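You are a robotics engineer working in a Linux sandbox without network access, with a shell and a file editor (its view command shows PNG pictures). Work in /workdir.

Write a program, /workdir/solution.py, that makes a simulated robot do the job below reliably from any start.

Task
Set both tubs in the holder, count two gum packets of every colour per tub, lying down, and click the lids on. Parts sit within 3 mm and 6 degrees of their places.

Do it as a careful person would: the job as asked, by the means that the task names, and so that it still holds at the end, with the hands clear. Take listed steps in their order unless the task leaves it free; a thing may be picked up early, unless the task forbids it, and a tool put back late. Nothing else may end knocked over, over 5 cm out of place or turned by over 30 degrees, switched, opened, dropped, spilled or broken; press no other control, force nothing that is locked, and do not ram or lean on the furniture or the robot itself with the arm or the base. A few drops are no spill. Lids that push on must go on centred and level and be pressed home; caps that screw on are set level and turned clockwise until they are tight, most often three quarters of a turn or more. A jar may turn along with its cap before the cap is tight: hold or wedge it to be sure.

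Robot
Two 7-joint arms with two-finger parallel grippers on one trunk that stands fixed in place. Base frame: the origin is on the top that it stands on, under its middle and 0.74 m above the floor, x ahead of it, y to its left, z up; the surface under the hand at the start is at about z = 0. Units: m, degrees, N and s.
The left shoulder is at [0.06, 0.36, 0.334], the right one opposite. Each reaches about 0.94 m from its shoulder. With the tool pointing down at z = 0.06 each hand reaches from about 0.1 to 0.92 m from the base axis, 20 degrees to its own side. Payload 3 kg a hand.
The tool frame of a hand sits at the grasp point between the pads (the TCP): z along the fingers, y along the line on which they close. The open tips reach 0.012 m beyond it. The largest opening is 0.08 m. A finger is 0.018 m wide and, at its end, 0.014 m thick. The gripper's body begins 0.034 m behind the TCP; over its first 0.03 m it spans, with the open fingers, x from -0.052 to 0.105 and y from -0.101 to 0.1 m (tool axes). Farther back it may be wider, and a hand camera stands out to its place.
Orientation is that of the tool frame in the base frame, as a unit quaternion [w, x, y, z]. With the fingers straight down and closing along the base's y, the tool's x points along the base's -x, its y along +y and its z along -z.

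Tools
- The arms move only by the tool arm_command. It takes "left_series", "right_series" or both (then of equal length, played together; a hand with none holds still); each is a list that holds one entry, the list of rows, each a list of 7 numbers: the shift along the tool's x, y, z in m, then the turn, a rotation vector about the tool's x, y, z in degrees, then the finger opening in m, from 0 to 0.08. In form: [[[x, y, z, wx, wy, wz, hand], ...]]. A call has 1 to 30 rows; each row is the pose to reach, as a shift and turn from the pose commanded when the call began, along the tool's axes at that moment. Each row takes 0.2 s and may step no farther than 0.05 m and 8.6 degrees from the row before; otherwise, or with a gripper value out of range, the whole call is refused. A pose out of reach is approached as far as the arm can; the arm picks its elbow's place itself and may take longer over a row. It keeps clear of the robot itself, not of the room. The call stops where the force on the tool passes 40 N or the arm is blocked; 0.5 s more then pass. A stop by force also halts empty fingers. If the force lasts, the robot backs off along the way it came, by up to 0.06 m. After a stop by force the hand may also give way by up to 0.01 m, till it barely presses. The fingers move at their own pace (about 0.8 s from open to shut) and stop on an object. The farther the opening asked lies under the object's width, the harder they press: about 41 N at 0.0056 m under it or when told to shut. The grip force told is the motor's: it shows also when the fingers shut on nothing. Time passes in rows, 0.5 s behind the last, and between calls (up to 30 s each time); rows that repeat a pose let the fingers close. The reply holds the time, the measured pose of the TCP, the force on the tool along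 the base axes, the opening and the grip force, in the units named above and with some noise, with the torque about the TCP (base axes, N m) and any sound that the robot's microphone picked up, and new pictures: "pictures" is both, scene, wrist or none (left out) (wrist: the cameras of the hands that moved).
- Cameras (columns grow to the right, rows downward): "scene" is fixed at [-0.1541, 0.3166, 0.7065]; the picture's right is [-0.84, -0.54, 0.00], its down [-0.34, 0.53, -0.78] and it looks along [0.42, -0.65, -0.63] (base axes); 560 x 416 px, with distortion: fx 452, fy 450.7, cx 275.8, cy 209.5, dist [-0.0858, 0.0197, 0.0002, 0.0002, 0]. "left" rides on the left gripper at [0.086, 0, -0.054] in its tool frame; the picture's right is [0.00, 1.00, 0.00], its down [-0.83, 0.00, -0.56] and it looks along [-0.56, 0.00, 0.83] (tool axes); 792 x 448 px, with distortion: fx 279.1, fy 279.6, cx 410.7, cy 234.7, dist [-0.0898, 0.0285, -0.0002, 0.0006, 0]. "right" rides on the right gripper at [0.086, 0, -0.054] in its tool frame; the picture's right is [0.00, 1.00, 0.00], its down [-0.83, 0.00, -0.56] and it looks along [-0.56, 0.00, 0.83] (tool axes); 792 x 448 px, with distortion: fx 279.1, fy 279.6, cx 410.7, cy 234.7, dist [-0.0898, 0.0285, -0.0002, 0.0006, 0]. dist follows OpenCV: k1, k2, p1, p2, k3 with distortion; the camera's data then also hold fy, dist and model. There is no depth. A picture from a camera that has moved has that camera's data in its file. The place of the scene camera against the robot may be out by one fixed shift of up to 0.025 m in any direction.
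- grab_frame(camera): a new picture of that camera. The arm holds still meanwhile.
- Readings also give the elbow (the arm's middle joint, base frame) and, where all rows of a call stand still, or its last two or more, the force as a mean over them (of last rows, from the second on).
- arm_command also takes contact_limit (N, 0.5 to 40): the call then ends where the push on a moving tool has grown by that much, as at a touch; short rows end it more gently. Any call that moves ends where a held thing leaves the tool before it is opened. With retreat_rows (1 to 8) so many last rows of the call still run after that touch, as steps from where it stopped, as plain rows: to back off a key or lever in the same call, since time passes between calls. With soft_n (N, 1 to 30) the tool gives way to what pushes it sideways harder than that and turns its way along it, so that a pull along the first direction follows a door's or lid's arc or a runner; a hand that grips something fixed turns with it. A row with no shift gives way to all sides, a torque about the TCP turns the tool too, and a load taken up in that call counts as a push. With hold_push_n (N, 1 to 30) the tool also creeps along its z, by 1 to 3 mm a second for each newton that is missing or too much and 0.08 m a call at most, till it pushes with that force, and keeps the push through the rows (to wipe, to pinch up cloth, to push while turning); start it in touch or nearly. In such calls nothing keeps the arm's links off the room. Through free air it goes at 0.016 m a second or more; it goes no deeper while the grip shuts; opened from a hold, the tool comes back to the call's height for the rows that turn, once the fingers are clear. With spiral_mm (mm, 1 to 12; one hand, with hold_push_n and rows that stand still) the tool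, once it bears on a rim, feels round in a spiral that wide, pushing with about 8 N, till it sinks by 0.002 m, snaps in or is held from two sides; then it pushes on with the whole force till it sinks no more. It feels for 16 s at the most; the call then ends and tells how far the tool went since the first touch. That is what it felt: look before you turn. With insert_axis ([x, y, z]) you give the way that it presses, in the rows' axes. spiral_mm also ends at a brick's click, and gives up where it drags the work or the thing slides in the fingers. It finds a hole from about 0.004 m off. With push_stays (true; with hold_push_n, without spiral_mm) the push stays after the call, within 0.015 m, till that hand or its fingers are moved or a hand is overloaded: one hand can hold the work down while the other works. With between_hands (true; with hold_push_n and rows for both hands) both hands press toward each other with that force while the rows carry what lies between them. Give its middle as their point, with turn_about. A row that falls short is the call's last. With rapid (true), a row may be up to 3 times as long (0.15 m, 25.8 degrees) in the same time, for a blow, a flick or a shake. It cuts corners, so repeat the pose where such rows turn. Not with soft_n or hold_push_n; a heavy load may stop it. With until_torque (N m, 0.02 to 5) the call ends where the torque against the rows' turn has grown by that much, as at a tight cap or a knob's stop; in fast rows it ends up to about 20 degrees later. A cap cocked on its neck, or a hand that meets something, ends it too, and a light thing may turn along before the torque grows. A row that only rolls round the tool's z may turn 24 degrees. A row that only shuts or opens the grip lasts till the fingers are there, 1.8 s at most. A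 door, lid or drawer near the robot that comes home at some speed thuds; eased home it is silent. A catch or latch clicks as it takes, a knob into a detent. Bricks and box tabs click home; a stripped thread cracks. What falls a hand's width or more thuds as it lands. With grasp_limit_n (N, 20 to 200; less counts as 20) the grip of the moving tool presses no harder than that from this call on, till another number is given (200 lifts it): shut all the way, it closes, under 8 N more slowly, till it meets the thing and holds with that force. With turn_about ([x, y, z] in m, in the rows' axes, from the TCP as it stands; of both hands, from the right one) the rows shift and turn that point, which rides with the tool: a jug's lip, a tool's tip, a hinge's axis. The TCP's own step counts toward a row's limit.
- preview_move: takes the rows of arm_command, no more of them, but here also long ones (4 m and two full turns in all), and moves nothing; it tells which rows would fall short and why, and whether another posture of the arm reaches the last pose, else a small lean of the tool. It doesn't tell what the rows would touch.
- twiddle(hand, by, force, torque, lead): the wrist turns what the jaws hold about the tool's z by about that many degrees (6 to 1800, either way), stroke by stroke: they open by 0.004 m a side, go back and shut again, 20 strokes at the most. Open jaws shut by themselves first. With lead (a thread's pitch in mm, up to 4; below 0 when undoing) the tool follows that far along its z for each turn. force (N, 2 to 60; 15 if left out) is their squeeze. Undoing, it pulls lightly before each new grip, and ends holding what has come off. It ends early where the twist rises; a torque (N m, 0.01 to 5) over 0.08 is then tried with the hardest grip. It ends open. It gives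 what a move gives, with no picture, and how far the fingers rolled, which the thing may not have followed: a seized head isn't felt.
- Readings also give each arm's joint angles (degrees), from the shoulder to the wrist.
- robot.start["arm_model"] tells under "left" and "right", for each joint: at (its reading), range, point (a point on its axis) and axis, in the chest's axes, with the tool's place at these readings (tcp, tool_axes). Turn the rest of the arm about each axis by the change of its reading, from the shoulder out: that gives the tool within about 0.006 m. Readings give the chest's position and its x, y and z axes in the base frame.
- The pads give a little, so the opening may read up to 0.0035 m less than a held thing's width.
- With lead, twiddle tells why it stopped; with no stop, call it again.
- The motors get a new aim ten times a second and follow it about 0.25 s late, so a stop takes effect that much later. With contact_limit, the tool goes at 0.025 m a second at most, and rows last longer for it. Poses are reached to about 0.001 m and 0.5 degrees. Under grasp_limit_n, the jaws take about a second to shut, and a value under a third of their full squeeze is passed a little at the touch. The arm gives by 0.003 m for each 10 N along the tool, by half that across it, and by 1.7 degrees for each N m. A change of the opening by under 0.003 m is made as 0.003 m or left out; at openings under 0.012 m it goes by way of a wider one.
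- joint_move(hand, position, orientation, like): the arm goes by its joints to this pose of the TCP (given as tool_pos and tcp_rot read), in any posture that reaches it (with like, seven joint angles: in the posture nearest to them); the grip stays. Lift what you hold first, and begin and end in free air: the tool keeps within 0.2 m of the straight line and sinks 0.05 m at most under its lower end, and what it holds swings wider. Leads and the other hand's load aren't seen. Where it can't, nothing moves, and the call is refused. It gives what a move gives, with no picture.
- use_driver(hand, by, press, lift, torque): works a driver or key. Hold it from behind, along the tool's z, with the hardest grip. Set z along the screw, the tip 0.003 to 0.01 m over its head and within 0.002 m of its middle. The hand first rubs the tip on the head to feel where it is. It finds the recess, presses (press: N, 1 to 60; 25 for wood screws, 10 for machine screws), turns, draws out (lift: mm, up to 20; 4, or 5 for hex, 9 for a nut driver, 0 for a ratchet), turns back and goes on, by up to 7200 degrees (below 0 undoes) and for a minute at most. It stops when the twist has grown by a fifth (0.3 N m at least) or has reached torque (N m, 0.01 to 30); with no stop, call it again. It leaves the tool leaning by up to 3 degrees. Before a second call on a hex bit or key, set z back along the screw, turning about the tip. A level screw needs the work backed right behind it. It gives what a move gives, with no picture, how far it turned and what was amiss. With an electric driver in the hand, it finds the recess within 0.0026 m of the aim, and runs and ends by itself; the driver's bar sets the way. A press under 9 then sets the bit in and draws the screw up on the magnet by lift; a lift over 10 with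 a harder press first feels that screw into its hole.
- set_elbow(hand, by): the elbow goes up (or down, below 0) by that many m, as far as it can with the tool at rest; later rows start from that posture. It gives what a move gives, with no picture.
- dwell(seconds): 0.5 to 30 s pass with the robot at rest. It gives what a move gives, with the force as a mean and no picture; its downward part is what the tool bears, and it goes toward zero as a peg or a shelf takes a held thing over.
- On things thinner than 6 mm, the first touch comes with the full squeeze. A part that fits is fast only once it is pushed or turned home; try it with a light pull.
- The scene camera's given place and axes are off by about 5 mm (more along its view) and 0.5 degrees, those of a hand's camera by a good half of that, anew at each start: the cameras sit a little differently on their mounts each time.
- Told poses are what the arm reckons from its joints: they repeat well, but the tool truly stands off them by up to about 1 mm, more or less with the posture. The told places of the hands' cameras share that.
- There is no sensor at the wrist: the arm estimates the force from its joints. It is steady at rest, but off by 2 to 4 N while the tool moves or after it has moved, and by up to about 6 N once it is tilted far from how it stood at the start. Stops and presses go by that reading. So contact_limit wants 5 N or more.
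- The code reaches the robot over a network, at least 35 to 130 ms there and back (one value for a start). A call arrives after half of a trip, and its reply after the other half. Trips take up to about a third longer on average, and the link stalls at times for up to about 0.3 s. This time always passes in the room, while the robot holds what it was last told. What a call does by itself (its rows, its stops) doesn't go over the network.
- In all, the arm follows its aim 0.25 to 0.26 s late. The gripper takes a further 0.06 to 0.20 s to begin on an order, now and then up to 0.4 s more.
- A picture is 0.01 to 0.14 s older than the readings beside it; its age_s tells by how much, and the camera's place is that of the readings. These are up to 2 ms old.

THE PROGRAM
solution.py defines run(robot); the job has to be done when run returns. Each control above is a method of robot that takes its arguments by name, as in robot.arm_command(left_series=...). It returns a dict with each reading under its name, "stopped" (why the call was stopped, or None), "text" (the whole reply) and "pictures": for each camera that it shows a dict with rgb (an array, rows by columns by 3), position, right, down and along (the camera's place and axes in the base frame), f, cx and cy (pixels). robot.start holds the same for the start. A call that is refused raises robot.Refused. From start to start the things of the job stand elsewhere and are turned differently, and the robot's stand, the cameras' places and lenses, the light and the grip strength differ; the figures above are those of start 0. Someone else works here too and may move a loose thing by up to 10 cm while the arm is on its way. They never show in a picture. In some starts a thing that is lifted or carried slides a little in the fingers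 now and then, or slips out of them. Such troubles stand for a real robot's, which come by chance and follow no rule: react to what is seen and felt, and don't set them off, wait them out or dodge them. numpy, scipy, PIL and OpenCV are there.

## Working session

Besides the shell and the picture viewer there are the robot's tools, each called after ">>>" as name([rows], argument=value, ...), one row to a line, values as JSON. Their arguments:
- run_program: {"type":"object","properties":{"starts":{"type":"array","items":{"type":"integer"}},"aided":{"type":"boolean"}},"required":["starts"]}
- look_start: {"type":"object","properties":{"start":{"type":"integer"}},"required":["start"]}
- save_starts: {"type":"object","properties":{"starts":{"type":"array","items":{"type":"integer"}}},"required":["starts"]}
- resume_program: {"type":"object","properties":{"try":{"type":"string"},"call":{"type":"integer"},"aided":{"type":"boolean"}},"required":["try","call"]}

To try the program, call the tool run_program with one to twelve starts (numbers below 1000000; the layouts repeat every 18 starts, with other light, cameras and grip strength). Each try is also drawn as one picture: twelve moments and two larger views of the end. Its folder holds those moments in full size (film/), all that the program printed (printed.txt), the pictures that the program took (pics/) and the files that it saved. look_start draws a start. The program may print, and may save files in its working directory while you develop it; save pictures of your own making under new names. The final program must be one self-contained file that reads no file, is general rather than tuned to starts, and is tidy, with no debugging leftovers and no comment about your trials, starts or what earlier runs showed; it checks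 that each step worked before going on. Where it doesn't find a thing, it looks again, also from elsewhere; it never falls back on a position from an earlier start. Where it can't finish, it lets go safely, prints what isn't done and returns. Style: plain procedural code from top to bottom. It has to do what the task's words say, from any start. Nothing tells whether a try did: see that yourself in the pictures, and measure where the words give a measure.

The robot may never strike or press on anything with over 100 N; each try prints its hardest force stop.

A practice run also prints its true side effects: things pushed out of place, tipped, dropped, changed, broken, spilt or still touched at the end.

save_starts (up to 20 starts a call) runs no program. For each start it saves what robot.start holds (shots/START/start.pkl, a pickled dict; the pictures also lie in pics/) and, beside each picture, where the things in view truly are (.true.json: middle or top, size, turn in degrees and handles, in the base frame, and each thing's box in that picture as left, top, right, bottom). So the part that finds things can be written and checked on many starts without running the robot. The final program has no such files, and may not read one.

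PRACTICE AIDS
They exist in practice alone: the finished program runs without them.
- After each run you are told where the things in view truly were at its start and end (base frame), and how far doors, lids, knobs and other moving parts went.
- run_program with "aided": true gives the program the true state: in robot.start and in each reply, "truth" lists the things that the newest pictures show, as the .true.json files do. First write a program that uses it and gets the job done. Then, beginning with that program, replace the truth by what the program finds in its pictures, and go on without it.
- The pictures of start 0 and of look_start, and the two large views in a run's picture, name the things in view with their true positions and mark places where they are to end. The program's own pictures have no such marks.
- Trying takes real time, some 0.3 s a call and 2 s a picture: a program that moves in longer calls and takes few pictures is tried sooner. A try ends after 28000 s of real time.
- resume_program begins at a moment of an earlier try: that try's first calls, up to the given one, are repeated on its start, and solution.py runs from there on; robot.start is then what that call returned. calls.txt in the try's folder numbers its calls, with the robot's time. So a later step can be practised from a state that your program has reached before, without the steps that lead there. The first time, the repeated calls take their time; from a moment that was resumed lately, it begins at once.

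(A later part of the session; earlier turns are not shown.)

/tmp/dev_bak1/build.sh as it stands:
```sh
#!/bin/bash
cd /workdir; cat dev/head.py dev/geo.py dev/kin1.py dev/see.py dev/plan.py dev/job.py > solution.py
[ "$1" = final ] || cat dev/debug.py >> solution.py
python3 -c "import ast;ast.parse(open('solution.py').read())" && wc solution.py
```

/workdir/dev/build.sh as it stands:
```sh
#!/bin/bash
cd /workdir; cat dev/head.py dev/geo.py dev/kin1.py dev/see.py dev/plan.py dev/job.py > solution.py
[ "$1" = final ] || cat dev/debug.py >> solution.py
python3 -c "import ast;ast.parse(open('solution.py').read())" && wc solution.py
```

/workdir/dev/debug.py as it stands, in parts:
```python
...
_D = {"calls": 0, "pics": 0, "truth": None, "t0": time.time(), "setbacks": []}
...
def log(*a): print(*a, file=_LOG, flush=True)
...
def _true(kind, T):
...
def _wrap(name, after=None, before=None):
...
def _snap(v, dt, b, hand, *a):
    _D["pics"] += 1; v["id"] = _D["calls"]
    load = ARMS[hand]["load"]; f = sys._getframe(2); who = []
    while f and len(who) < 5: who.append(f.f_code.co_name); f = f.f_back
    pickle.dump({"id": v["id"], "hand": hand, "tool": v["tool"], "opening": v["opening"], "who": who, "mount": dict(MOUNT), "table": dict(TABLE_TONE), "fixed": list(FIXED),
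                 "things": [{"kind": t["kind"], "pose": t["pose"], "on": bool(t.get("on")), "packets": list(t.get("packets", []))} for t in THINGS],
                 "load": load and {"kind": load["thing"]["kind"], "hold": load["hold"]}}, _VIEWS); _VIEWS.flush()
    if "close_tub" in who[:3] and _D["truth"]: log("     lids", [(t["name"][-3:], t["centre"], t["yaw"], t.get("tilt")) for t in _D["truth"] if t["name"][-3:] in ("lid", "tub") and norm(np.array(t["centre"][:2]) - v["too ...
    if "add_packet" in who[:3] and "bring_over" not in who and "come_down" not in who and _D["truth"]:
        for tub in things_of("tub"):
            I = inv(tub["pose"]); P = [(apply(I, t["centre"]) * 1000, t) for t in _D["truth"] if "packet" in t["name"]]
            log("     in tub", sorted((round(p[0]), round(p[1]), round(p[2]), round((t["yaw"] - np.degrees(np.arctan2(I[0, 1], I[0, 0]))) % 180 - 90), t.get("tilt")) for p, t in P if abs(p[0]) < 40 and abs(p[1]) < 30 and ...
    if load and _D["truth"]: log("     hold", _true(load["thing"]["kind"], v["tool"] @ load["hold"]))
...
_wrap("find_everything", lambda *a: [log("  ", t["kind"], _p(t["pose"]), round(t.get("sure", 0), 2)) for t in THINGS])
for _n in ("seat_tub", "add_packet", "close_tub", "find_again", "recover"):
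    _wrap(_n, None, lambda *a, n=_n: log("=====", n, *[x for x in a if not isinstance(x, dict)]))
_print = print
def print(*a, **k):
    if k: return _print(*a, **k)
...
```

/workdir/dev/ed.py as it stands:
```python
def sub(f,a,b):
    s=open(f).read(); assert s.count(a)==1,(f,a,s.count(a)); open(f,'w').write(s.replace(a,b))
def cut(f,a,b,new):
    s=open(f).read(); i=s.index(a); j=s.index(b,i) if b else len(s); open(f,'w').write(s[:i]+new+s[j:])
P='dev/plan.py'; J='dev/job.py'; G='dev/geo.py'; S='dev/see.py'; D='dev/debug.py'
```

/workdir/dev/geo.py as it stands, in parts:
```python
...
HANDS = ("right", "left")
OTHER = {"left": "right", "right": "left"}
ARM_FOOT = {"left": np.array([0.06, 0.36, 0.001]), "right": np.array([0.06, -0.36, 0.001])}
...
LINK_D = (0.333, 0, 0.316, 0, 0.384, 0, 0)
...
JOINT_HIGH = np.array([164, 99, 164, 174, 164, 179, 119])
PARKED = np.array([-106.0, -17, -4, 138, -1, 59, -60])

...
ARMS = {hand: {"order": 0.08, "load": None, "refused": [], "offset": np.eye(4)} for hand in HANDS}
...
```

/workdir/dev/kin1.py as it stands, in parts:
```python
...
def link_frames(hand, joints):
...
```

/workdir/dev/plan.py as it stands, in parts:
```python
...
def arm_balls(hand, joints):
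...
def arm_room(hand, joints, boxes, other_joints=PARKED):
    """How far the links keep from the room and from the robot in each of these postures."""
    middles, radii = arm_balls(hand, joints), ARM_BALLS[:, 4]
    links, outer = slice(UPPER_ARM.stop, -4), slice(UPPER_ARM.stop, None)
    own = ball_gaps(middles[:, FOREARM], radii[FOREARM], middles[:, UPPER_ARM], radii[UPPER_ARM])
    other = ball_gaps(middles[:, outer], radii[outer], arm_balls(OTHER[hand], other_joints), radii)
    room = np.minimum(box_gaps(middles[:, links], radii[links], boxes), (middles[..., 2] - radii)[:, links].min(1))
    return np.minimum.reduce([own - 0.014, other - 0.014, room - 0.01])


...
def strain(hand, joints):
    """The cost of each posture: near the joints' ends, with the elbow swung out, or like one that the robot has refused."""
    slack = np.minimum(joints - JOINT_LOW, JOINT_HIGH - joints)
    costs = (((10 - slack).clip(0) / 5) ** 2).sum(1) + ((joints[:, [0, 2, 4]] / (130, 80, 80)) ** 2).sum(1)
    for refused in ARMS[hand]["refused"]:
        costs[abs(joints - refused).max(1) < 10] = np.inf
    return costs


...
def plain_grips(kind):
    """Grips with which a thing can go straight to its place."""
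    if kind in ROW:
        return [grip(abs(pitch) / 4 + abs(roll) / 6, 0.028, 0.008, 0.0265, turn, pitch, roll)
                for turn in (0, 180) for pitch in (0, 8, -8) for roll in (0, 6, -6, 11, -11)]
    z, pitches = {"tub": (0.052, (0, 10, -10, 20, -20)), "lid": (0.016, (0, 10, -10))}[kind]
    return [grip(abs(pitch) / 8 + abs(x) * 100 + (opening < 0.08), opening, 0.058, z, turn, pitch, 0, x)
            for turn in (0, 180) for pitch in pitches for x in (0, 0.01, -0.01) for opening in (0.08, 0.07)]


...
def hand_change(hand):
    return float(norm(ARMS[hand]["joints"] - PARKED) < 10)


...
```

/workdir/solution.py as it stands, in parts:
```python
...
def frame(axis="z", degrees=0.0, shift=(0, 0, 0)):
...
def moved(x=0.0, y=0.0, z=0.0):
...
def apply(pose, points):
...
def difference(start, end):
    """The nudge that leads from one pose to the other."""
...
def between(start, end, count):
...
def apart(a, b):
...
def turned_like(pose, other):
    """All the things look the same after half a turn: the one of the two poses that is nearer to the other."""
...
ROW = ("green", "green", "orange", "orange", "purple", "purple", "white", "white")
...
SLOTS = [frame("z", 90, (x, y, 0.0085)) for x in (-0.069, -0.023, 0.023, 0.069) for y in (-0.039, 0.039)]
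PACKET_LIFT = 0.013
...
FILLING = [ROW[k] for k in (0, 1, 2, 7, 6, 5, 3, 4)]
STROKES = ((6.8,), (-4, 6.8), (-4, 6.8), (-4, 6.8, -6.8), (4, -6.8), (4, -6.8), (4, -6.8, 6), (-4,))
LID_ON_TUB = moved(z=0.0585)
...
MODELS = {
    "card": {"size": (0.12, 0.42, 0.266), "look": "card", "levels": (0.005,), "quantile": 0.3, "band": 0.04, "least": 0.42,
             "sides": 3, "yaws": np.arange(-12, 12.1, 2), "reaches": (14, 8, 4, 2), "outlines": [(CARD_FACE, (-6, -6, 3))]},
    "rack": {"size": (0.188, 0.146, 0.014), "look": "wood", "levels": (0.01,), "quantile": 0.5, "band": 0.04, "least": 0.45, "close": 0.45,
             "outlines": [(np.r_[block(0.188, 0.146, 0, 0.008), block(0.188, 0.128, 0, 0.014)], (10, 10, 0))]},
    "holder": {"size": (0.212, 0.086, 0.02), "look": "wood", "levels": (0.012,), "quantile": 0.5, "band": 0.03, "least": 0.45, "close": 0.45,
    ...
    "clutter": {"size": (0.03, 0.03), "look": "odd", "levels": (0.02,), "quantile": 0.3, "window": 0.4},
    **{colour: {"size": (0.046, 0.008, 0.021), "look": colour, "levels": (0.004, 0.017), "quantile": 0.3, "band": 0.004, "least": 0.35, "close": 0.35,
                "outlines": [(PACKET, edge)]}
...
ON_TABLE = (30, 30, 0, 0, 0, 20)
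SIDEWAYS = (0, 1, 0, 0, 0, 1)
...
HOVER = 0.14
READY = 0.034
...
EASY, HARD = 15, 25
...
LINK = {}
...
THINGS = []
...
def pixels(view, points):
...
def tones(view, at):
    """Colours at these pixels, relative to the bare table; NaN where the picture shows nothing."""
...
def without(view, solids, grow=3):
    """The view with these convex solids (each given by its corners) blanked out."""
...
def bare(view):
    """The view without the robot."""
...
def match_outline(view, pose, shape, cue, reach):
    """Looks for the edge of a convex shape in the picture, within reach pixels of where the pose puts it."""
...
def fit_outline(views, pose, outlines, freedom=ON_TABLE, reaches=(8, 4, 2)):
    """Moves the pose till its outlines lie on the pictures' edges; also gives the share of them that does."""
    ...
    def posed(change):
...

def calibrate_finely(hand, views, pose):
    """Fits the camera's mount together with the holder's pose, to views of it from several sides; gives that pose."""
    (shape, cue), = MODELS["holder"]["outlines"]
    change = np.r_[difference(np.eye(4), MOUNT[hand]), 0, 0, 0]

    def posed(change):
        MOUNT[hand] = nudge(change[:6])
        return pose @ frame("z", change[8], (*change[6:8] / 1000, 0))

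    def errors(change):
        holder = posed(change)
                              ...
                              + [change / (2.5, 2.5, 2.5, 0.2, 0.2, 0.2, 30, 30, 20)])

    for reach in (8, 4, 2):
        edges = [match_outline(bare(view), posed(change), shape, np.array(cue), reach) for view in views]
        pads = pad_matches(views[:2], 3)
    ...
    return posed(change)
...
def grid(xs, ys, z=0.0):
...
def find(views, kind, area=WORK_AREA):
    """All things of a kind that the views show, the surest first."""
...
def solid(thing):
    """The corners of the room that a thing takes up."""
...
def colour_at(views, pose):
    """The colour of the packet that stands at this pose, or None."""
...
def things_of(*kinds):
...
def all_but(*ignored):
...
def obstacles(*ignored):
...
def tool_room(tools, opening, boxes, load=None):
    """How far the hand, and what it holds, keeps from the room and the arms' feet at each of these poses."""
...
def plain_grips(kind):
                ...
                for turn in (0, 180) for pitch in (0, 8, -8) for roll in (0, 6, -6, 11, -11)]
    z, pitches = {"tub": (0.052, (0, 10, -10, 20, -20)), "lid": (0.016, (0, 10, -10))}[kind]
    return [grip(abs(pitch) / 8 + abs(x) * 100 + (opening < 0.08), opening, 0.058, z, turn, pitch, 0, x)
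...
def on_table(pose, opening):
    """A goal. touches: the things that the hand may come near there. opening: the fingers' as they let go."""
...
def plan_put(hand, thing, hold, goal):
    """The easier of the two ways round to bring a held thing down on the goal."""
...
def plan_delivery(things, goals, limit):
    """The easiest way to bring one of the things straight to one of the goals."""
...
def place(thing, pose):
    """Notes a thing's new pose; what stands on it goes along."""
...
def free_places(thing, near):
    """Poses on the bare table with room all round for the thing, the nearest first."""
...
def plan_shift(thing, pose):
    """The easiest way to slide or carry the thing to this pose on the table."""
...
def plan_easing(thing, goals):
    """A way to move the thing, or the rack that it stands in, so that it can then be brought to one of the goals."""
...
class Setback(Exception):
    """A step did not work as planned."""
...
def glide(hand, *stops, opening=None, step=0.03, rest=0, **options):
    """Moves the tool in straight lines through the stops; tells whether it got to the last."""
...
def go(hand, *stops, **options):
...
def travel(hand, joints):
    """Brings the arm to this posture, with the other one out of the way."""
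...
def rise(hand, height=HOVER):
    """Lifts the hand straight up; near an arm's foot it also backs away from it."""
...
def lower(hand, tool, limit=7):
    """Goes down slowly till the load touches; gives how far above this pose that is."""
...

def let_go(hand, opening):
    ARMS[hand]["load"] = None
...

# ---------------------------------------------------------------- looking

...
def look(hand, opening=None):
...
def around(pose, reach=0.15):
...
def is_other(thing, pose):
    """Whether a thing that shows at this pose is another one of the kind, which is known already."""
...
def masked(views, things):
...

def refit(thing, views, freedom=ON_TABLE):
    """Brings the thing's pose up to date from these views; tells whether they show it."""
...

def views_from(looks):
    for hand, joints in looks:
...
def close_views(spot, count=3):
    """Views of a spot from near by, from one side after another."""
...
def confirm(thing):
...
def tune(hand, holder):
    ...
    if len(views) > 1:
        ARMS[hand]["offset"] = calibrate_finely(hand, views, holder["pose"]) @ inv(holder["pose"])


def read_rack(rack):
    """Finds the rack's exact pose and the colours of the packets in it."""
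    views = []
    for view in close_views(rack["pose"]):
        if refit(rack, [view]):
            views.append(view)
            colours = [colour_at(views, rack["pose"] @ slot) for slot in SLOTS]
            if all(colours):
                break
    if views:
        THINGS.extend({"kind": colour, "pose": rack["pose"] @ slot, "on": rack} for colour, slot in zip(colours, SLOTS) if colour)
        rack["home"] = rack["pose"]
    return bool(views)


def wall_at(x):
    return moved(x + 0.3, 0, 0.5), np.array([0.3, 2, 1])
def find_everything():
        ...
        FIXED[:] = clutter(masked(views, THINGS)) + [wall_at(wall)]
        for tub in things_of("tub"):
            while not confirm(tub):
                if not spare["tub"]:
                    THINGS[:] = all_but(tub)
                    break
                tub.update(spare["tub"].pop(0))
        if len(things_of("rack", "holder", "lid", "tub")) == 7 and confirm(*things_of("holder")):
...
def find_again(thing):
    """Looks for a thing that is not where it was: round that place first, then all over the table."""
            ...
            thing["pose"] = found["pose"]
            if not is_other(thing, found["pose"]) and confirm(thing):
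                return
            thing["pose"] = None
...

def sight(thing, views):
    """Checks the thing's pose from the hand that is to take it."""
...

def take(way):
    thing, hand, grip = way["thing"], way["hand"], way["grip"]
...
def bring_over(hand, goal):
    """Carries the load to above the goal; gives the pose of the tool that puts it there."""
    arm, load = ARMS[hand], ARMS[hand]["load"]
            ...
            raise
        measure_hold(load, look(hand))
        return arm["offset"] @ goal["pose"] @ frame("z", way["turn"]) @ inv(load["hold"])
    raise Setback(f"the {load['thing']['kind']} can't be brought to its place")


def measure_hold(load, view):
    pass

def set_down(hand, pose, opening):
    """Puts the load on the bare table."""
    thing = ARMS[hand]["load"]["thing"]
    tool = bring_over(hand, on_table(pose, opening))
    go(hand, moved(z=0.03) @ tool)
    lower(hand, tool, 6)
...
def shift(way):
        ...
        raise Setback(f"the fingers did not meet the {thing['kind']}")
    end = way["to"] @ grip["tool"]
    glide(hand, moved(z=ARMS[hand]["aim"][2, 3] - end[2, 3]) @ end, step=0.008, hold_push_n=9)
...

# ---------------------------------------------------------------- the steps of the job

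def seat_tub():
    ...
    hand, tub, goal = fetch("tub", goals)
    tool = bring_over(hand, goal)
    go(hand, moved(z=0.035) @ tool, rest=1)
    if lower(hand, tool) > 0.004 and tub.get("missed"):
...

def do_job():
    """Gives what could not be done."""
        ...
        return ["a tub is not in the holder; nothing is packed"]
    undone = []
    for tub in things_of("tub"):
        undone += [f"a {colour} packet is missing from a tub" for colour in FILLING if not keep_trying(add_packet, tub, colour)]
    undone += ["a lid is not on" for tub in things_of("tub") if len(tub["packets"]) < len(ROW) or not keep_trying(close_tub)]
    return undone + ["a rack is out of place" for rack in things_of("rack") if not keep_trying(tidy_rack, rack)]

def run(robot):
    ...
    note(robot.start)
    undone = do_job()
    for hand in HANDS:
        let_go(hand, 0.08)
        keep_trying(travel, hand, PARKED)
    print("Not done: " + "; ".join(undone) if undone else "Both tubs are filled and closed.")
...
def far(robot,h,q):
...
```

```bash
cd /workdir && cat dev/t13.py; ls -t dev/*.py | head -12; ls runs | tail -30; cat dev/lg dev/sb.py dev/rows.py
```

```text
exec(open('/workdir/dev/ld.py').read())
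def cases(names):
    for name in names:
        R=Run(name)
        for i,m in R.meta.items():
            if 'bring_over' in m['who'] and 'add_packet' in m['who'] and m['load']:
                tubs=[t for t in m['things'] if t['kind']=='tub' and t['pose'] is not None and apart(t['pose'],m['tool'])<0.03]
                if tubs: yield R,i,m,tubs[0]
if __name__=='__main__':
    ims=[]
    for R,i,m,tub in cases(['014_start113','014_start114','014_start119','014_start109','014_start116']):
        if len(tub['packets']) not in (2,4,7): continue
        v=R.view(i); g=grid(np.arange(-0.045,0.045,0.0005),np.arange(-0.04,0.04,0.0005),0.022)
        at=pixels(v,apply(tub['pose'],g)).astype(np.float32); im=cv2.remap(v['rgb'][:,:,::-1],at[...,0],at[...,1],cv2.INTER_CUBIC)
        im=np.ascontiguousarray(np.clip(im*1.5,0,255).astype(np.uint8).transpose(1,0,2)); cv2.putText(im,f'{R.dir[-3:]} {i} n{len(tub["packets"])}',(2,10),0,0.35,(0,255,255)); ims.append(im)
    mont(ims[:35],'v/a.png',7)
dev/t13.py
dev/exp5.py
dev/t12.py
dev/rows.py
dev/sb.py
dev/t11.py
dev/plan.py
dev/ed.py
dev/t9.py
dev/debug.py
dev/geo.py
dev/job.py
009_start41
009_start5
010_start23
010_start41
010_start5
011_start11
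011_start2
011_start5
012_start11
012_start19
012_start2
012_start22
012_start26
012_start5
013_start11
013_start26
014_start108
014_start109
014_start110
014_start111
014_start112
014_start113
014_start114
014_start115
014_start116
014_start117
014_start118
014_start119
015_start114
015_start17
#!/bin/bash
# lg run from to : log lines between call numbers
awk -v a=$2 -v b=$3 '/^[0-9]+ /{n=$1} n>=a && n<=b' /workdir/runs/$1/log.txt | sed -E "s/np.float64//g; s/stopped in row ([0-9]+) \((left|right) hand\): /r\1 /; s/ arm_c / /; s/the force on the tool changed by as much as was asked.{0,40}/touch /" | cut -c1-${4:-210}
"""sb.py glob pattern [max]: compact context of setbacks"""
import sys,glob,re
pat=sys.argv[2]; mx=int(sys.argv[3]) if len(sys.argv)>3 else 99
for f in sorted(glob.glob(f'/workdir/runs/{sys.argv[1]}/log.txt')):
    hold=tub=last=way=''; n=0
    for l in open(f):
        l=l.rstrip()
        if l.startswith('     hold'): hold=l.strip()[8:].replace(' mm','').replace(' deg','')
        elif l.startswith('     in tub') and l.strip()!='in tub []': tub=' '.join('%s/%s/%s'%t[:3] for t in eval(l.strip()[7:].replace('np.float64','')))
        elif l.startswith('== come_down'): way=re.search(r"\('(left|right)', \(([^)]*)\)",l); way=way[2].replace(' ','') if way else ''
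        elif re.match(r'\d+ ',l): last=re.sub(r' op .*?\] ',' ',l.replace('arm_c ','').replace('<keep_trying',''))[:100]
        elif l.startswith('!!!!!') and re.search(pat,l) and n<mx:
            n+=1; print(f.split('/')[-2][-3:],last,'|',way,'|',hold,'|',tub)
exec(open('/workdir/dev/ld.py').read())
def rows(name,mx=99):
    R=Run(name); n=0; print('##',name)
    for i,m in R.meta.items():
        if m['who'][1]=='add_packet' or m['who'][0]=='add_packet':
            tr=R.rec[i][2].get('truth') or []; h=m['hand']
            tubs=[t for t in tr if t['name'].endswith('tub') and apart(moved(*t['centre']),m['tool'])<0.03]
            if not tubs: continue
            c=np.array(tubs[0]['centre']); P=sorted(((np.array(t['centre'])-c)*1000).tolist()+[t['tilt'],t['yaw']] for t in tr if 'packet' in t['name'] and norm(np.array(t['centre'])[:2]-c[:2])<0.04)
            P=sorted(P,key=lambda p:-p[1])
            Z=[(np.array(R.rec[k][2][h+'_tool_pos'])-c*(1,1,0))*1000 for k in range(i-5,i-1) if isinstance(R.rec[k][2],dict)]
            print(i,h[0],'tub %.1f %.1f'%(c[0]*1000%10,c[1]*1000%100),'|',' '.join('%.1f@%.0f'%(z[1],z[2]) for z in Z[:3]),'|',' '.join('%.1f%s'%(p[1],'' if abs(p[3]-90)<3 and p[2]<-16 else '(t%d z%.0f)'%(p[3],p[2]+41-12.5)) for p in P),'| x',' '.join('%.0f'%p[0] for p in P)); n+=1
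            if n>=mx: break
for a in sys.argv[2:]: rows(a,int(sys.argv[1]))
```

View /workdir/start0/pics/000_scene.png

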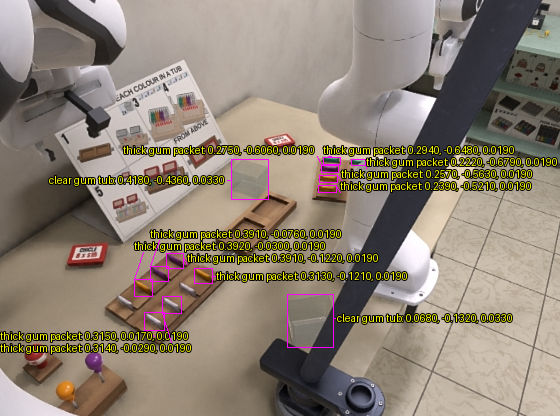

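```bash
cd /workdir && cp -r dev dev_bak_014 2>/dev/null; cat > /tmp/e1.py <<'EOF'
exec(open('dev/ed.py').read())
sub(G,'PARKED = np.array([-106.0, -17, -4, 138, -1, 59, -60])','PARKED = np.array([-150.0, 4, 50, 130, 3, 47, -10])')
sub(P,'''    return np.minimum.reduce([own - 0.014, other - 0.014, room - 0.01])''','''    shoulder = norm(middles[:, 16] - ARM_FOOT[OTHER[hand]] - (0, 0, LINK_D[0]), axis=1)
    return np.minimum.reduce([own - 0.014, other - 0.014, room - 0.01, shoulder - 0.275])''')
sub(P,'''    """The cost of each posture: near the joints' ends, with the elbow swung out, or like one that the robot has refused."""''',
'''    """The cost of each posture: near the joints' ends, with elbow or wrist swung out, or like one that the robot has refused."""''')
sub(P,'''    for refused in ARMS[hand]["refused"]:
''','''    twist, bend = abs(joints[:, 4]), joints[:, 5]
    costs += ((20 - bend) / 10).clip(0, 1) * ((twist - 25) / 5).clip(0)
    costs[(twist > 100) | (twist > 40) & (bend < 15)] = np.inf
    for refused in ARMS[hand]["refused"]:
''')
sub(P,'norm(ARMS[hand]["joints"] - PARKED) < 10','norm(ARMS[hand]["joints"] - PARKED) < 30')
sub(P,'''for turn in (0, 180) for pitch in (0, 8, -8) for roll in (0, 6, -6, 11, -11)]''','''for turn in (0, 180) for pitch in (0, 8, -8, 14, -14) for roll in (0, 6, -6, 11, -11)]''')
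EOF
python3 /tmp/e1.py; cat > /tmp/p.py <<'EOF'
exec(open('/workdir/dev/ld.py').read())
for h in HANDS:
    T=link_frames(h,PARKED)[-1][0]; print(T[:3,3],T[:3,2], arm_balls(h,PARKED)[0][:,2].min())
EOF
python3 /tmp/p.py; export OMP_NUM_THREADS=1; (timeout 560 python3 dev/t4.py 0 6 1 2 3 4 9 10 11 > /tmp/t4a.txt 2>&1 &  timeout 560 python3 dev/t4.py 7 8 5 12 13 14 15 16 17 > /tmp/t4b.txt 2>&1; wait); cat /tmp/t4a.txt /tmp/t4b.txt | cut -c1-150
```

```text
[-0.022 -0.878  0.241] [ 0.089 -0.024 -0.996] 0.17400000000000002
[-0.022  0.878  0.241] [ 0.089  0.024 -0.996] 0.17400000000000002
0
    ok green (0.2039 -0.6370  23.4) r 9.4 (0.028, 0, 14, -6, 0.0, 0.0) 0 0.4s
    ok green (0.2571 -0.5638  23.4) r 9.0 (0.028, 0, 14, -6, 0.0, 0.0) 0 1.0s
    ok green (0.1856 -0.5948  23.4) r 11.2 (0.028, 180, -14, 0, 0.0, 0.0) 0.8 1.0s
    ok green (0.2389 -0.5216  23.4) r 11.8 (0.028, 180, -14, 0, 0.0, 0.0) 0.8 1.4s
    ease rack (0.2305 -0.6004 113.4) -> (0.2305 -0.6334 131.4) 33 mm r 1.9 (0.06, 0, 15, 0, 0, 0) 0 40.8s
    ok green (0.1556 -0.6075  41.4) r 11.3 (0.028, 0, -14, 0, 0.0, 0.0) 0 1.1s
    ease lid (0.5702 -0.0391  38.8) -> (0.5988 -0.0226  38.8) 33 mm r 0.1 (0.02, 260, 0, 0, 0, 0.0) 0 1.3s
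    54s
6
    ease rack (0.2050 -0.1631  65.1) -> (0.2215 -0.1346  65.1) 33 mm l 0.7 (0.06, 180, 0, 0, 0, 0) 0 1.7s
    ok green (0.2157 -0.6454  36.8) r 8.3 (0.028, 0, -14, 0, 0.0, 0.0) 0 0.3s
    ok green (0.2507 -0.5619  36.8) r 9.7 (0.028, 180, -14, 0, 0.0, 0.0) 0.8 0.9s
    ok green (0.1882 -0.6086  36.8) r 11.0 (0.028, 180, -14, 0, 0.0, 0.0) 0.8 0.9s
    ok green (0.2231 -0.5250  36.8) r 13.8 (0.028, 180, -14, 6, 0.0, 0.0) 0.8 1.6s
    ok green (0.1606 -0.5717  36.8) r 14.4 (0.028, 0, -14, 0, 0.0, 0.0) 0.8 1.4s
    13s
1
    ease tub (0.4991 -0.0615  99.6) -> (0.4500 0.0500   0.0) 122 mm r 2.2 (0.026, 180, 0, 0, 0, -0.0275) 0 1.0s
    ok green (0.2219 0.3273   1.9) r 10.8 (0.028, 180, -8, 11, 0.0, 0.0) 0.8 0.6s
    ease lid (0.4055 -0.0843  73.6) -> (0.4385 -0.0843  55.6) 33 mm r 0.2 (0.02, 100, 0, 0, 0, 0.0) 0 2.6s
    ease lid (0.4112 0.3761  55.0) -> (0.4442 0.3761  55.0) 33 mm l 0.8 (0.02, 40, 0, 0, 0, 0.0) 0 1.1s
    11s
2
    ease rack (0.2913 0.2770  78.7) -> (0.2628 0.2605  78.7) 33 mm r 3.5 (0.032, 270, 0, 0, -0.023, -0.039) 0 3.8s
    ok green (0.2380 0.3358 168.7) r 11.4 (0.028, 0, -14, 11, 0.0, 0.0) 0 0.3s
    9s
3
    ok green (0.3104 0.3511 178.4) r 8.1 (0.028, 0, 0, -11, 0.0, 0.0) 0.8 1.3s
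    ease lid (0.4051 0.1117  65.2) -> (0.4216 0.1403  65.2) 33 mm r 0.3 (0.02, 120, 0, 0, 0, 0.0) 0 1.2s
    9s
4
    ease tub (0.5880 0.2557  28.5) -> (0.5500 0.2500 135.0) 38 mm l 2.0 (0.026, 270, 0, 0, 0.0375, 0) 0 0.9s
    6s
9
    ok green (0.2909 -0.4582   0.1) r 8.5 (0.028, 180, -8, 0, 0.0, 0.0) 0.8 1.3s
    ease rack (0.2717 0.1711  81.5) -> (0.2552 0.1997  81.5) 33 mm r 2.2 (0.06, 0, 0, 0, 0, 0) 0 2.6s
    ok green (0.2268 0.2737 171.5) r 9.6 (0.028, 0, 14, 6, 0.0, 0.0) 0 0.3s
    ease rack (0.2552 0.1997  81.5) -> (0.2882 0.1997  81.5) 33 mm r 2.2 (0.06, 0, 0, 0, 0, 0) 0 1.7s
    12s
10
    ease rack (0.2377 -0.3650  83.7) -> (0.2707 -0.3650  83.7) 33 mm l 3.2 (0.032, 90, 0, 0, 0.023, -0.039) 0 1.7s
    8s
11
    5s
7
    ok green (0.2291 -0.5756 154.0) r 11.3 (0.028, 180, 14, -11, 0.0, 0.0) 0 0.8s
    ok green (0.2613 -0.2584  23.6) r 13.3 (0.028, 0, 14, 6, 0.0, 0.0) 0.8 0.8s
    ok green (0.2429 -0.2162  23.6) r 11.1 (0.028, 0, 14, 0, 0.0, 0.0) 0.8 1.5s
    ok green (0.2244 -0.1741  23.6) r 10.0 (0.028, 0, 14, 0, 0.0, 0.0) 0 1.4s
    13s
8
    ok green (0.2210 -0.6154  36.2) r 9.9 (0.028, 0, -14, -6, 0.0, 0.0) 0 0.5s
    ok green (0.1939 -0.5783  36.2) r 12.4 (0.028, 0, -14, 0, 0.0, 0.0) 0.8 1.1s
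    ok green (0.1309 -0.6243  36.2) r 9.2 (0.028, 0, -8, 0, 0.0, 0.0) 0.8 1.5s
    ease rack (0.2048 -0.1927 111.0) -> (0.2323 -0.1450 111.0) 55 mm l 2.2 (0.06, 180, 0, 0, 0, 0) 0 25.4s
    ok green (0.2205 -0.2234  21.0) r 11.2 (0.028, 0, 14, 0, 0.0, 0.0) 0 1.0s
    ok green (0.2041 -0.1805  21.0) r 9.6 (0.028, 0, 14, 0, 0.0, 0.0) 0 1.3s
    ok green (0.1876 -0.1375  21.0) r 9.3 (0.028, 180, -8, 0, 0.0, 0.0) 0 1.4s
    ease lid (0.6212 -0.7148 171.4) -> (0.6212 -0.7698 171.4) 55 mm r 2.2 (0.02, 80, -15, 0, 0, 0.0) 0 2.5s
    ok lid (0.6212 -0.7698 171.4) r 8.6 (0.08, 0, 0, 0, 0, 0.0) 0 0.3s
    44s
5
    ease rack (0.2329 -0.2906  80.3) -> (0.2659 -0.2906  80.3) 33 mm l 1.9 (0.06, 0, 0, 0, 0.046, 0) 0 1.5s
    ease lid (0.1412 0.0540  93.7) -> (0.1698 0.0705  93.7) 33 mm l 2.4 (0.02, 60, 15, 0, 0, 0.0) 0 1.6s
    9s
12
    ease rack (0.2257 -0.3583  89.4) -> (0.2587 -0.3583  89.4) 33 mm l 3.2 (0.032, 270, 0, 0, -0.023, 0.039) 0 1.9s
    7s
13
    ease rack (0.2219 -0.4910  70.2) -> (0.2504 -0.4745  70.2) 33 mm r 7.1 (0.032, 270, 15, 0, -0.069, -0.039) 0 4.8s
    ok green (0.2949 -0.4661 160.2) r 8.6 (0.028, 0, -14, 0, 0.0, 0.0) 0 1.1s
    ease rack (0.2504 -0.4745  70.2) -> (0.2834 -0.4745  70.2) 33 mm r 6.1 (0.032, 270, 15, 0, -0.069, -0.039) 0 3.9s
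    ok green (0.2390 -0.4830 160.2) r 10.6 (0.028, 180, 14, 0, 0.0, 0.0) 0.8 1.0s
    ok green (0.2234 -0.5263 160.2) r 9.4 (0.028, 0, -14, 0, 0.0, 0.0) 0.8 1.3s
    ease lid (0.5292 -0.0196   4.1) -> (0.5127 0.0089 166.1) 33 mm r 1.6 (0.02, 300, 0, 0, -0.015, 0.0) 0 2.5s
    21s
14
    ok green (0.2477 -0.4555   0.5) r 12.1 (0.028, 0, 14, 0, 0.0, 0.0) 0.8 1.1s
    8s
15
    ease rack (0.1761 0.1929 102.9) -> (0.2091 0.1929 102.9) 33 mm r 1.9 (0.032, 90, 0, 0, 0.023, 0.039) 0 1.9s
    ok green (0.1659 0.2065  12.9) r 8.1 (0.028, 180, -8, 11, 0.0, 0.0) 0 0.3s
    ease rack (0.2091 0.1929 102.9) -> (0.1926 0.1643  84.9) 33 mm r 0.6 (0.06, 180, 0, 0, 0, 0) 0 3.5s
    ease rack (0.2608 -0.3647  58.5) -> (0.2938 -0.3647  58.5) 33 mm l 1.9 (0.032, 90, 0, 0, 0.023, -0.039) 0 1.6s
    14s
16
    ok green (0.1025 0.1133 176.9) r 8.3 (0.028, 180, -14, 0, 0.0, 0.0) 0 0.6s
    ease rack (0.1451 0.1801  86.9) -> (0.1781 0.1801  86.9) 33 mm r 2.0 (0.032, 270, 0, 0, 0.023, 0.039) 0 1.9s
    ok green (0.1404 0.2052 176.9) r 11.3 (0.028, 180, -14, 11, 0.0, 0.0) 0 0.3s
    ease rack (0.1781 0.1801  86.9) -> (0.2111 0.1801  86.9) 33 mm r 2.0 (0.06, 180, 0, 0, 0.046, 0) 0 2.0s
    ok green (0.1759 0.2511 176.9) r 9.1 (0.028, 180, -14, 0, 0.0, 0.0) 0 0.4s
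    ease lid (0.2889 0.2053 168.5) -> (0.3219 0.2053 168.5) 33 mm r 4.0 (0.02, 180, 0, 0, 0.015, 0.0) 0 2.6s
    14s
17
    ease rack (0.3015 0.2734  78.7) -> (0.2729 0.2569  78.7) 33 mm r 3.3 (0.06, 180, 0, 0, 0, 0) 0 3.9s
    ok green (0.2482 0.3322 168.7) r 9.4 (0.028, 0, 0, 11, 0.0, 0.0) 0.8 0.4s
    9s
```

```bash
cd /workdir && cat > /tmp/e2.py <<'EOF'
exec(open('dev/ed.py').read())
# ---- geo
sub(G,'STROKES = ((6.8,), (-4, 6.8), (-4, 6.8), (-4, 6.8, -6.8), (4, -6.8), (4, -6.8), (4, -6.8, 6), (-4,))',
      'STROKES = ((6.3, 6.8), (-4.4, 6.8), (-4.4, 6.8), (-4.4, 6.8, -6.8), (4.4, -6.8), (4.4, -6.8), (4.4, -6.8, 6), (-4.4,))')
sub(G,'"least": 0.35, "close": 0.35,','"least": 0.35, "close": 0.28,')
# ---- see
sub(S,'def calibrate_finely(hand, views, pose):','def calibrate_finely(hand, views, pose, others):')
sub(S,'match_outline(bare(view), posed(change)','match_outline(without(bare(view), others), posed(change)')
s=open(S).read()+'''

def clear_entry(view, pose, guess):
    """The place along a tub (mm), as near to the guess as may be, where a packet clears those that are in it."""
    along = np.arange(-12, 12.1, 0.5)
    seen = np.nan_to_num(tones(view, pixels(view, apply(pose, grid((guess + along) / 1000, np.arange(-0.012, 0.0121, 0.002), 0.015)))))
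    taken = np.median(norm(seen - np.median(seen[abs(along) <= 1.5], 0), axis=2), 1) > 0.2
    low, high = max(along[taken & (along < -1.5)], default=-12), min(along[taken & (along > 1.5)], default=12)
    middle = (low + high) / 2
    return np.clip(guess + np.clip(0, min(low + 6, middle), max(high - 6, middle)), -6.3, 6.3)
'''
open(S,'w').write(s)
# ---- plan
sub(P,'"lid": (0.016, (0, 10, -10))','"lid": (0.02, (0, 10, -10))')
# ---- job
cut(J,'def let_go(','# ---------------------------------------------------------------- looking','''def feel_down(hand, above, below, shifts):
    """Goes down; where something is in the way, it tries again at the next of the shifts. Gives the one that was free."""
    for shift in shifts:
        go(hand, shift @ above, rest=1)
        if glide(hand, shift @ below, step=0.005, rest=1, contact_limit=8):
            return shift
        go(hand, shift @ above)
    return None


def feel_round(hand, force, width):
    """Presses the load down, feeling in a spiral for the place where it sinks."""
    glide(hand, rest=2, hold_push_n=force, spiral_mm=width, insert_axis=(-ARMS[hand]["aim"][2, :3]).tolist())


def clicked():
    return "snap" in str(LINK["reply"].get("heard"))


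def let_go(hand, opening):
    ARMS[hand]["load"] = None
    glide(hand, opening=opening, rest=1)


''')
cut(J,'def refit(','def views_from(','''def large_things(*ignored):
    return [thing for thing in all_but(*ignored) if thing["kind"] not in ROW]


def refit(thing, views, freedom=ON_TABLE, near=False):
    """Brings the thing's pose up to date from these views; tells whether they show it. near: it has just been seen there."""
    model, packet = MODELS[thing["kind"]], thing["kind"] in ROW
    views = views if packet else masked(views, large_things(thing))
    needed = model["close"] * (0.6 if near else 1)
    pose, support = fit_outline(views, thing["pose"], model["outlines"], freedom, (10, 5, 2))
    if support < needed and not near and not packet:
        for found in find(views, thing["kind"], around(thing["pose"])):
            other, better = fit_outline(views, found["pose"], model["outlines"], reaches=(4, 2))
            if better > support and not is_other(thing, other):
                pose, support = turned_like(other, thing["pose"]), better
    if support >= needed:
        place(thing, pose)
    return support >= needed


''')
sub(J,'''        ARMS[hand]["offset"] = calibrate_finely(hand, views, holder["pose"]) @ inv(holder["pose"])''',
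'''        seen = calibrate_finely(hand, views, holder["pose"], [solid(thing) for thing in large_things(holder)])
        ARMS[hand]["offset"] = seen @ inv(holder["pose"])''')
cut(J,'def read_rack(','def wall_at(','''def read_rack(rack):
    """Finds the rack's exact pose and the colours of the packets in it."""
    THINGS[:] = [thing for thing in THINGS if thing.get("on") is not rack]
    views = []
    for view in close_views(rack["pose"]):
        if refit(rack, [view]):
            views.append(view)
            colours = [colour_at(views, rack["pose"] @ slot) for slot in SLOTS]
            if all(colours):
                break
    if views:
        THINGS.extend({"kind": colour, "pose": rack["pose"] @ slot, "on": rack} for colour, slot in zip(colours, SLOTS) if colour)
    return bool(views)


''')
sub(J,'''            if not is_other(thing, found["pose"]) and confirm(thing):
                return''','''            if not is_other(thing, found["pose"]) and (read_rack if thing["kind"] == "rack" else confirm)(thing):
                return''')
cut(J,'def sight(','def take(','''def lose(thing):
    THINGS[:] = [other for other in THINGS if other.get("on") is not thing]
    thing.update(pose=None, near=thing["pose"])
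    raise Setback(f"a {thing['kind']} is not where it was")


def sight(thing, views, near):
    """Checks the thing's pose from the hand that is to take it."""
    before, rack = thing["pose"], thing.get("on")
    rack_seen = rack and (near or refit(rack, views))
    if not refit(thing, views, SIDEWAYS if thing["kind"] in ROW else ON_TABLE, near):
        if rack and not rack_seen:
            lose(rack)
        if not rack or colour_at(views, thing["pose"]) != thing["kind"] and apart(before, thing["pose"]) < 0.012:
            lose(thing)
    change = difference(before, thing["pose"])
    if norm(change[:3]) > 12 or norm(change[3:]) > 12:
        thing.update(failed=[], unsure=True)
        raise Setback(f"a {thing['kind']} has been moved")


def come_down(way):
    """Brings the fingers to just above the planned grip, and gives that grip's pose as the camera has it."""
    thing, hand, grip = way["thing"], way["hand"], way["grip"]
    thing.setdefault("failed", []).append(way["name"])
    travel(hand, way["joints"])
    sight(thing, [look(hand, grip["opening"])], near=False)
    go(hand, moved(z=READY) @ thing["pose"] @ grip["tool"])
    sight(thing, [look(hand)], near=True)
    tool = thing["pose"] @ grip["tool"]
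    if tool_room([tool], grip["opening"], obstacles(thing))[0] < 0:
        raise Setback(f"there is no room at the {thing['kind']}")
    return tool


''')
sub(J,'''        measure_hold(load, look(hand))
''','')
cut(J,'def measure_hold(','def set_down(','')
sub(J,'''    """Carries the load to above the goal; gives the pose of the tool that puts it there."""''','''    """Carries the load to above the goal; gives the pose that it is to take there, as this arm reckons."""''')
sub(J,'''goal["pose"] @ frame("z", way["turn"]) @ inv(load["hold"])
''','''goal["pose"] @ frame("z", way["turn"])
''')
sub(J,'''    thing = ARMS[hand]["load"]["thing"]
    tool = bring_over(hand, on_table(pose, opening))
''','''    thing, hold = ARMS[hand]["load"]["thing"], ARMS[hand]["load"]["hold"]
    tool = bring_over(hand, on_table(pose, opening)) @ inv(hold)
''')
cut(J,'    end = way["to"] @ grip["tool"]','# ---------------------------------------------------------------- the steps','''    start, end = thing["pose"], way["to"] @ grip["tool"]
    pressed = moved(z=-0.003) @ ARMS[hand]["aim"]
    glide(hand, pressed, moved(z=pressed[2, 3] - end[2, 3]) @ end, step=0.006)
    reached = ARMS[hand]["tool"] @ inv(tool) @ start
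    place(thing, frame("z", np.degrees(np.arctan2(reached[1, 0], reached[0, 0])), (*reached[:2, 3], 0)))
    rise(hand)
    refit(thing, [look(hand)])
    thing.update(failed=[], slid=thing.get("slid", np.eye(4)) @ inv(start) @ thing["pose"])


def unload():
    """Sets whatever the hands hold on a free place of the table."""
    for hand, arm in ARMS.items():
        if arm["load"]:
            thing, hold, opening = arm["load"]["thing"], arm["load"]["hold"], min(arm["load"]["width"] + 0.02, 0.08)
            spots = (spot for spot in free_places(thing, arm["tool"]) if plan_put(hand, thing, hold, on_table(spot, opening))["cost"] < 8)
            spot = next(spots, None)
            if spot is None:
                raise Setback(f"there is no place for the {thing['kind']}")
            set_down(hand, spot, opening)


def fetch(kind, goals):
    """Takes a thing of this kind for one of the goals, first moving it if it is hard to get at."""
    unload()
    for _ in range(4):
        for thing in [thing for thing in THINGS if thing["pose"] is None]:
            find_again(thing)
        things = [thing for thing in things_of(kind) if "goal" not in thing]
        for thing in things:
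            if thing.pop("unsure", False) and kind in ROW and not thing.get("on"):
                refit(thing, list(close_views(thing["pose"], 4)))
        way = plan_delivery(things, goals, EASY)
        easing = None if way else next(filter(None, (plan_easing(thing, goals) for thing in things)), None)
        if not easing:
            break
        shift(easing)
    way = way or plan_delivery(things, goals, HARD)
    if not way:
        raise Setback(f"no {kind} can be reached")
    take(way)
    return way["hand"], way["thing"], way["goal"]


def keep_trying(step, *details):
    """Does a step; after a setback the hands come clear, and it starts anew."""
    for attempt in range(7):
        try:
            for hand in HANDS if attempt else ():
                rise(hand, HOVER + 0.01)
            step(*details)
            return True
        except Setback as setback:
            print("Setback:", setback)
    return False


''')
cut(J,'    tool = bring_over(hand, goal)\n    go(hand, moved(z=0.035)','def do_job(','''    tool = bring_over(hand, goal) @ inv(ARMS[hand]["load"]["hold"])
    look(hand)
    go(hand, moved(z=0.035) @ tool, rest=1)
    if 0.004 < lower(hand, tool) < 0.0135:
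        feel_round(hand, 9, 5)
    if ARMS[hand]["tool"][2, 3] > tool[2, 3] + 0.004:
        raise Setback("the tub does not go into its pocket")
    let_go(hand, 0.08)
    tub.update(pose=goal["pose"], goal=goal, packets=[], row=0)
    rise(hand, 0.16)
    look(hand)


def missing(tub):
    """The colours that the tub still lacks, in the order in which they go in."""
    colours = list(FILLING)
    for colour in tub["packets"]:
        if colour in colours:
            colours.remove(colour)
    return colours


def add_packet(tub):
    """Lowers a packet into the tub, and with it pushes those that are there along to make the row."""
    def aside(along=0.0, across=0.0, up=0.0):
        return moved(*tub["pose"][:3, :3] @ (along, across, up) / 1000)

    goal = {"pose": tub["pose"] @ frame("z", 90, (0, 0, PACKET_LIFT)), "touches": things_of("holder", "tub"), "opening": 0.012, "hover": 0.125}
    hand, packet, goal = fetch(missing(tub)[0], [goal])
    arm = ARMS[hand]
    tool = bring_over(hand, goal) @ inv(arm["load"]["hold"])
    tool = aside(up=6 * norm(tool[:2, 2])) @ tool
    guess, *strokes = STROKES[tub["row"]]
    entry = clear_entry(look(hand), arm["offset"] @ tub["pose"], guess) if tub["row"] else guess
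    past_rim = feel_down(hand, aside(entry, 0, 64) @ tool, aside(entry, 0, 20) @ tool, [aside(0, mm) for mm in (0, 2.5, -2.5, 5, -5)])
    if past_rim is None:
        raise Setback("the packet does not go into the tub")
    tool = moved(*(arm["aim"] - arm["tool"])[:2, 3]) @ past_rim @ tool
    entries = [aside(mm) for mm in entry + np.array([0, 1.5, -1.5, 3, -3, 5, -5, 8, -8, 11, -11]) if abs(mm) < 7]
    if feel_down(hand, aside(up=16) @ tool, tool, entries) is None:
        go(hand, aside(up=14) @ tool, rest=1)
    else:
        for stroke in strokes:
            glide(hand, aside(stroke) @ tool, step=0.004, contact_limit=12)
        side = np.clip((arm["aim"] - tool)[:3, 3] @ tub["pose"][:3, 0] * 1000, -6, 6)
        glide(hand, aside(side, 0, 6) @ tool, step=0.004, rest=1)
        tub["row"] += 1
    let_go(hand, 0.012)
    THINGS[:] = [thing for thing in THINGS if thing is not packet]
    tub["packets"].append(packet["kind"])
    rise(hand, 0.125)
    look(hand, 0.028)


def measure_hold(hand):
    """Sees how the lid has settled between the pads."""
    arm, load = ARMS[hand], ARMS[hand]["load"]
    view = look(hand)
    pose, support = fit_outline([view], arm["tool"] @ load["hold"], MODELS["lid"]["outlines"], (8, 0.5, 2, 0, 3, 0), (16, 8, 4, 2))
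    return inv(arm["tool"]) @ pose if support > 0.3 else load["hold"]


def press_lid(hand, tool, seat):
    """Presses on the middle of a lid with the shut fingertips; tells whether it is home."""
    tips = moved(*(seat - tool)[:2, 3], 0.0275 + seat[2, 3] - tool[2, 3]) @ tool
    go(hand, moved(z=0.02) @ tips, opening=0, rest=5)
    glide(hand, moved(z=-0.004) @ tips, step=0.002, contact_limit=5)
    for _ in range(8):
        if clicked() or ARMS[hand]["force"][2] > 18:
            break
        glide(hand, moved(z=-0.0015) @ ARMS[hand]["aim"], rest=2)
    return clicked() or ARMS[hand]["tool"][2, 3] < tips[2, 3] + 0.002


def close_tub():
    tubs = [tub for tub in things_of("tub") if not missing(tub) and not tub.get("closed")]
    goals = [{"pose": tub["pose"] @ LID_ON_TUB, "tub": tub, "touches": things_of("holder", "tub"), "opening": 0.08, "hover": 0.135} for tub in tubs]
    hand, lid, goal = fetch("lid", goals)
    seat = bring_over(hand, goal)
    tool = seat @ inv(measure_hold(hand))
    for along in (0, 0.003, -0.003):
        target = moved(*seat[:3, 0] * along) @ tool
        go(hand, moved(z=0.018) @ target, rest=2)
        glide(hand, moved(z=-0.002) @ target, step=0.002, contact_limit=6)
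        if not clicked():
            feel_round(hand, 16, 4)
        home = clicked()
        if home or ARMS[hand]["tool"][2, 3] < tool[2, 3] + 0.002:
            break
        go(hand, moved(z=0.014) @ ARMS[hand]["aim"])
    else:
        raise Setback("the lid does not go on")
    let_go(hand, 0.08)
    lid["pose"] = moved(z=0.004) @ goal["pose"]
    go(hand, moved(z=0.04) @ tool)
    look(hand)
    home = press_lid(hand, tool, seat) or home
    rise(hand, 0.15)
    look(hand, 0.08)
    if not home:
        raise Setback("the lid did not click")
    lid.update(pose=goal["pose"], goal=goal)
    goal["tub"]["closed"] = True


def tidy_rack(rack):
    """Slides a rack back that had to be moved far."""
    for _ in range(4):
        home = rack["pose"] @ inv(rack.get("slid", np.eye(4)))
        change = difference(home, rack["pose"])
        if norm(change[:3]) < 40 and norm(change[3:]) < 24:
            return
        way = next(filter(None, (plan_shift(rack, pose) for pose in between(rack["pose"], home, 4)[:0:-1])), None)
        if way:
            shift(way)
    raise Setback("a rack can't be slid back")


''')
sub(J,'''    undone = []
    for tub in things_of("tub"):
        undone += [f"a {colour} packet is missing from a tub" for colour in FILLING if not keep_trying(add_packet, tub, colour)]
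    undone += ["a lid is not on" for tub in things_of("tub") if len(tub["packets"]) < len(ROW) or not keep_trying(close_tub)]
''','''    for tub in things_of("tub"):
        while missing(tub) and keep_trying(add_packet, tub):
            pass
    undone = [f"a {colour} packet is missing from a tub" for tub in things_of("tub") for colour in missing(tub)]
    undone += ["a lid is not on" for tub in things_of("tub") if missing(tub) or not keep_trying(close_tub)]
''')
sub(J,'''    undone = do_job()
    for hand in HANDS:
''','''    undone = do_job()
    keep_trying(unload)
    for hand in HANDS:
''')
# ---- debug
sub(D,'"find_again", "recover")','"find_again", "unload")')
sub(D,'''_print = print
''','''_wrap("clear_entry", lambda r, dt, b, v, p, g: log("     entry %.1f -> %.1f" % (g, r)))
_wrap("measure_hold", lambda r, dt, b, hand: log("     lid hold", difference(ARMS[hand]["load"]["hold"], r), _D["sup"], _true("lid", ARMS[hand]["tool"] @ r)), lambda hand: _D.__setitem__("sup", []))
_print = print
''')
sub(D,'''for _n in ("seat_tub", "add_packet", "close_tub", "find_again", "unload"):''','''for _n in ("seat_tub", "add_packet", "close_tub", "find_again", "set_down", "tidy_rack"):''')
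sub(D,'''*[x for x in a if not isinstance(x, dict)]))''','''*[x for x in a if isinstance(x, str)]))''')
sub(D,'''    if "add_packet" in who[:3] and "bring_over" not in who''','''    if "add_packet" in who[:3] and not load''')
EOF
python3 /tmp/e2.py && dev/build.sh && python3 -m pyflakes solution.py 2>/dev/null | head; grep -h "snap" runs/014_start113/log.txt | cut -c1-330 | head -3; grep -n "add_packet" runs/014_start113/log.txt | sed -n 12,24p | cut -c1-160
```

```text
 1544  9757 76592 solution.py
6 t14 snap<survey arm_c l [0.3598, 0.6795, 0.4397] F [-0.2, -1.7, 2.3] op 0.08 [-38, -12, -2, 114, -14, 95, -39]   
8 t16 snap<survey arm_c l [0.3599, 0.4199, 0.4398] F [-0.3, 0.8, 0.8] op 0.08 [-9, -31, 0, 131, -4, 102, -9]   
10 t19 snap<survey arm_c l [0.3601, 0.1395, 0.4401] F [-0.4, 1.6, 0.6] op 0.08 [20, -22, 8, 123, 13, 98, 27]   
189:123 t200 add_packet<keep_trying arm_c l [0.2712, -0.0858, 0.1153] F [0.6, 1.0, 2.9] op 0.0069 [52, 14, 12, 139, -7, 28, -110]   
190:124 t202 add_packet<keep_trying arm_c l [0.2721, -0.0854, 0.0679] F [0.4, -0.3, 3.7] op 0.0069 [53, 21, 10, 138, -10, 22, -108]   
191:125 t204 add_packet<keep_trying arm_c l [0.272, -0.0747, 0.0472] F [-0.2, -1.9, 3.2] op 0.0069 [53, 23, 9, 139, -12, 18, -107]   
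192:126 t205 add_packet<keep_trying arm_c l [0.272, -0.076, 0.053] F [-0.3, 0.2, 1.2] op 0.0069 [53, 22, 10, 139, -12, 19, -107]   
193:127 t207 let_go<add_packet arm_c l [0.272, -0.076, 0.0529] F [-0.3, 0.1, 1.3] op 0.012 [53, 22, 10, 139, -12, 19, -107]   
194:128 t208 rise<add_packet arm_c l [0.2716, -0.0756, 0.125] F [0.8, 1.3, 0.7] op 0.012 [49, 11, 14, 141, -6, 29, -111]   
195:129 t209 snap<add_packet arm_c l [0.2717, -0.0756, 0.1249] F [0.7, 1.3, 0.7] op 0.0279 [49, 11, 14, 141, -6, 29, -111]   
198:===== add_packet orange
215:140 t225 add_packet<keep_trying arm_c l [0.2724, -0.0852, 0.1156] F [0.3, 0.2, 1.7] op 0.0071 [50, 14, 14, 139, -7, 28, -110]   
216:141 t227 add_packet<keep_trying arm_c l [0.2723, -0.0849, 0.0676] F [-0.4, -0.3, 2.7] op 0.0071 [52, 21, 11, 138, -12, 22, -106]   
217:142 t230 add_packet<keep_trying arm_c l [0.2722, -0.0745, 0.048] F [-1.0, -1.3, 1.4] op 0.0071 [53, 23, 9, 139, -12, 18, -107]   
218:143 t231 add_packet<keep_trying arm_c l [0.2722, -0.0753, 0.0538] F [-0.1, -0.1, 0.5] op 0.0071 [53, 22, 9, 139, -12, 19, -107]   
219:144 t232 let_go<add_packet arm_c l [0.2722, -0.0754, 0.0539] F [-0.1, -0.2, 0.7] op 0.012 [53, 22, 9, 139, -12, 19, -107]   
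```

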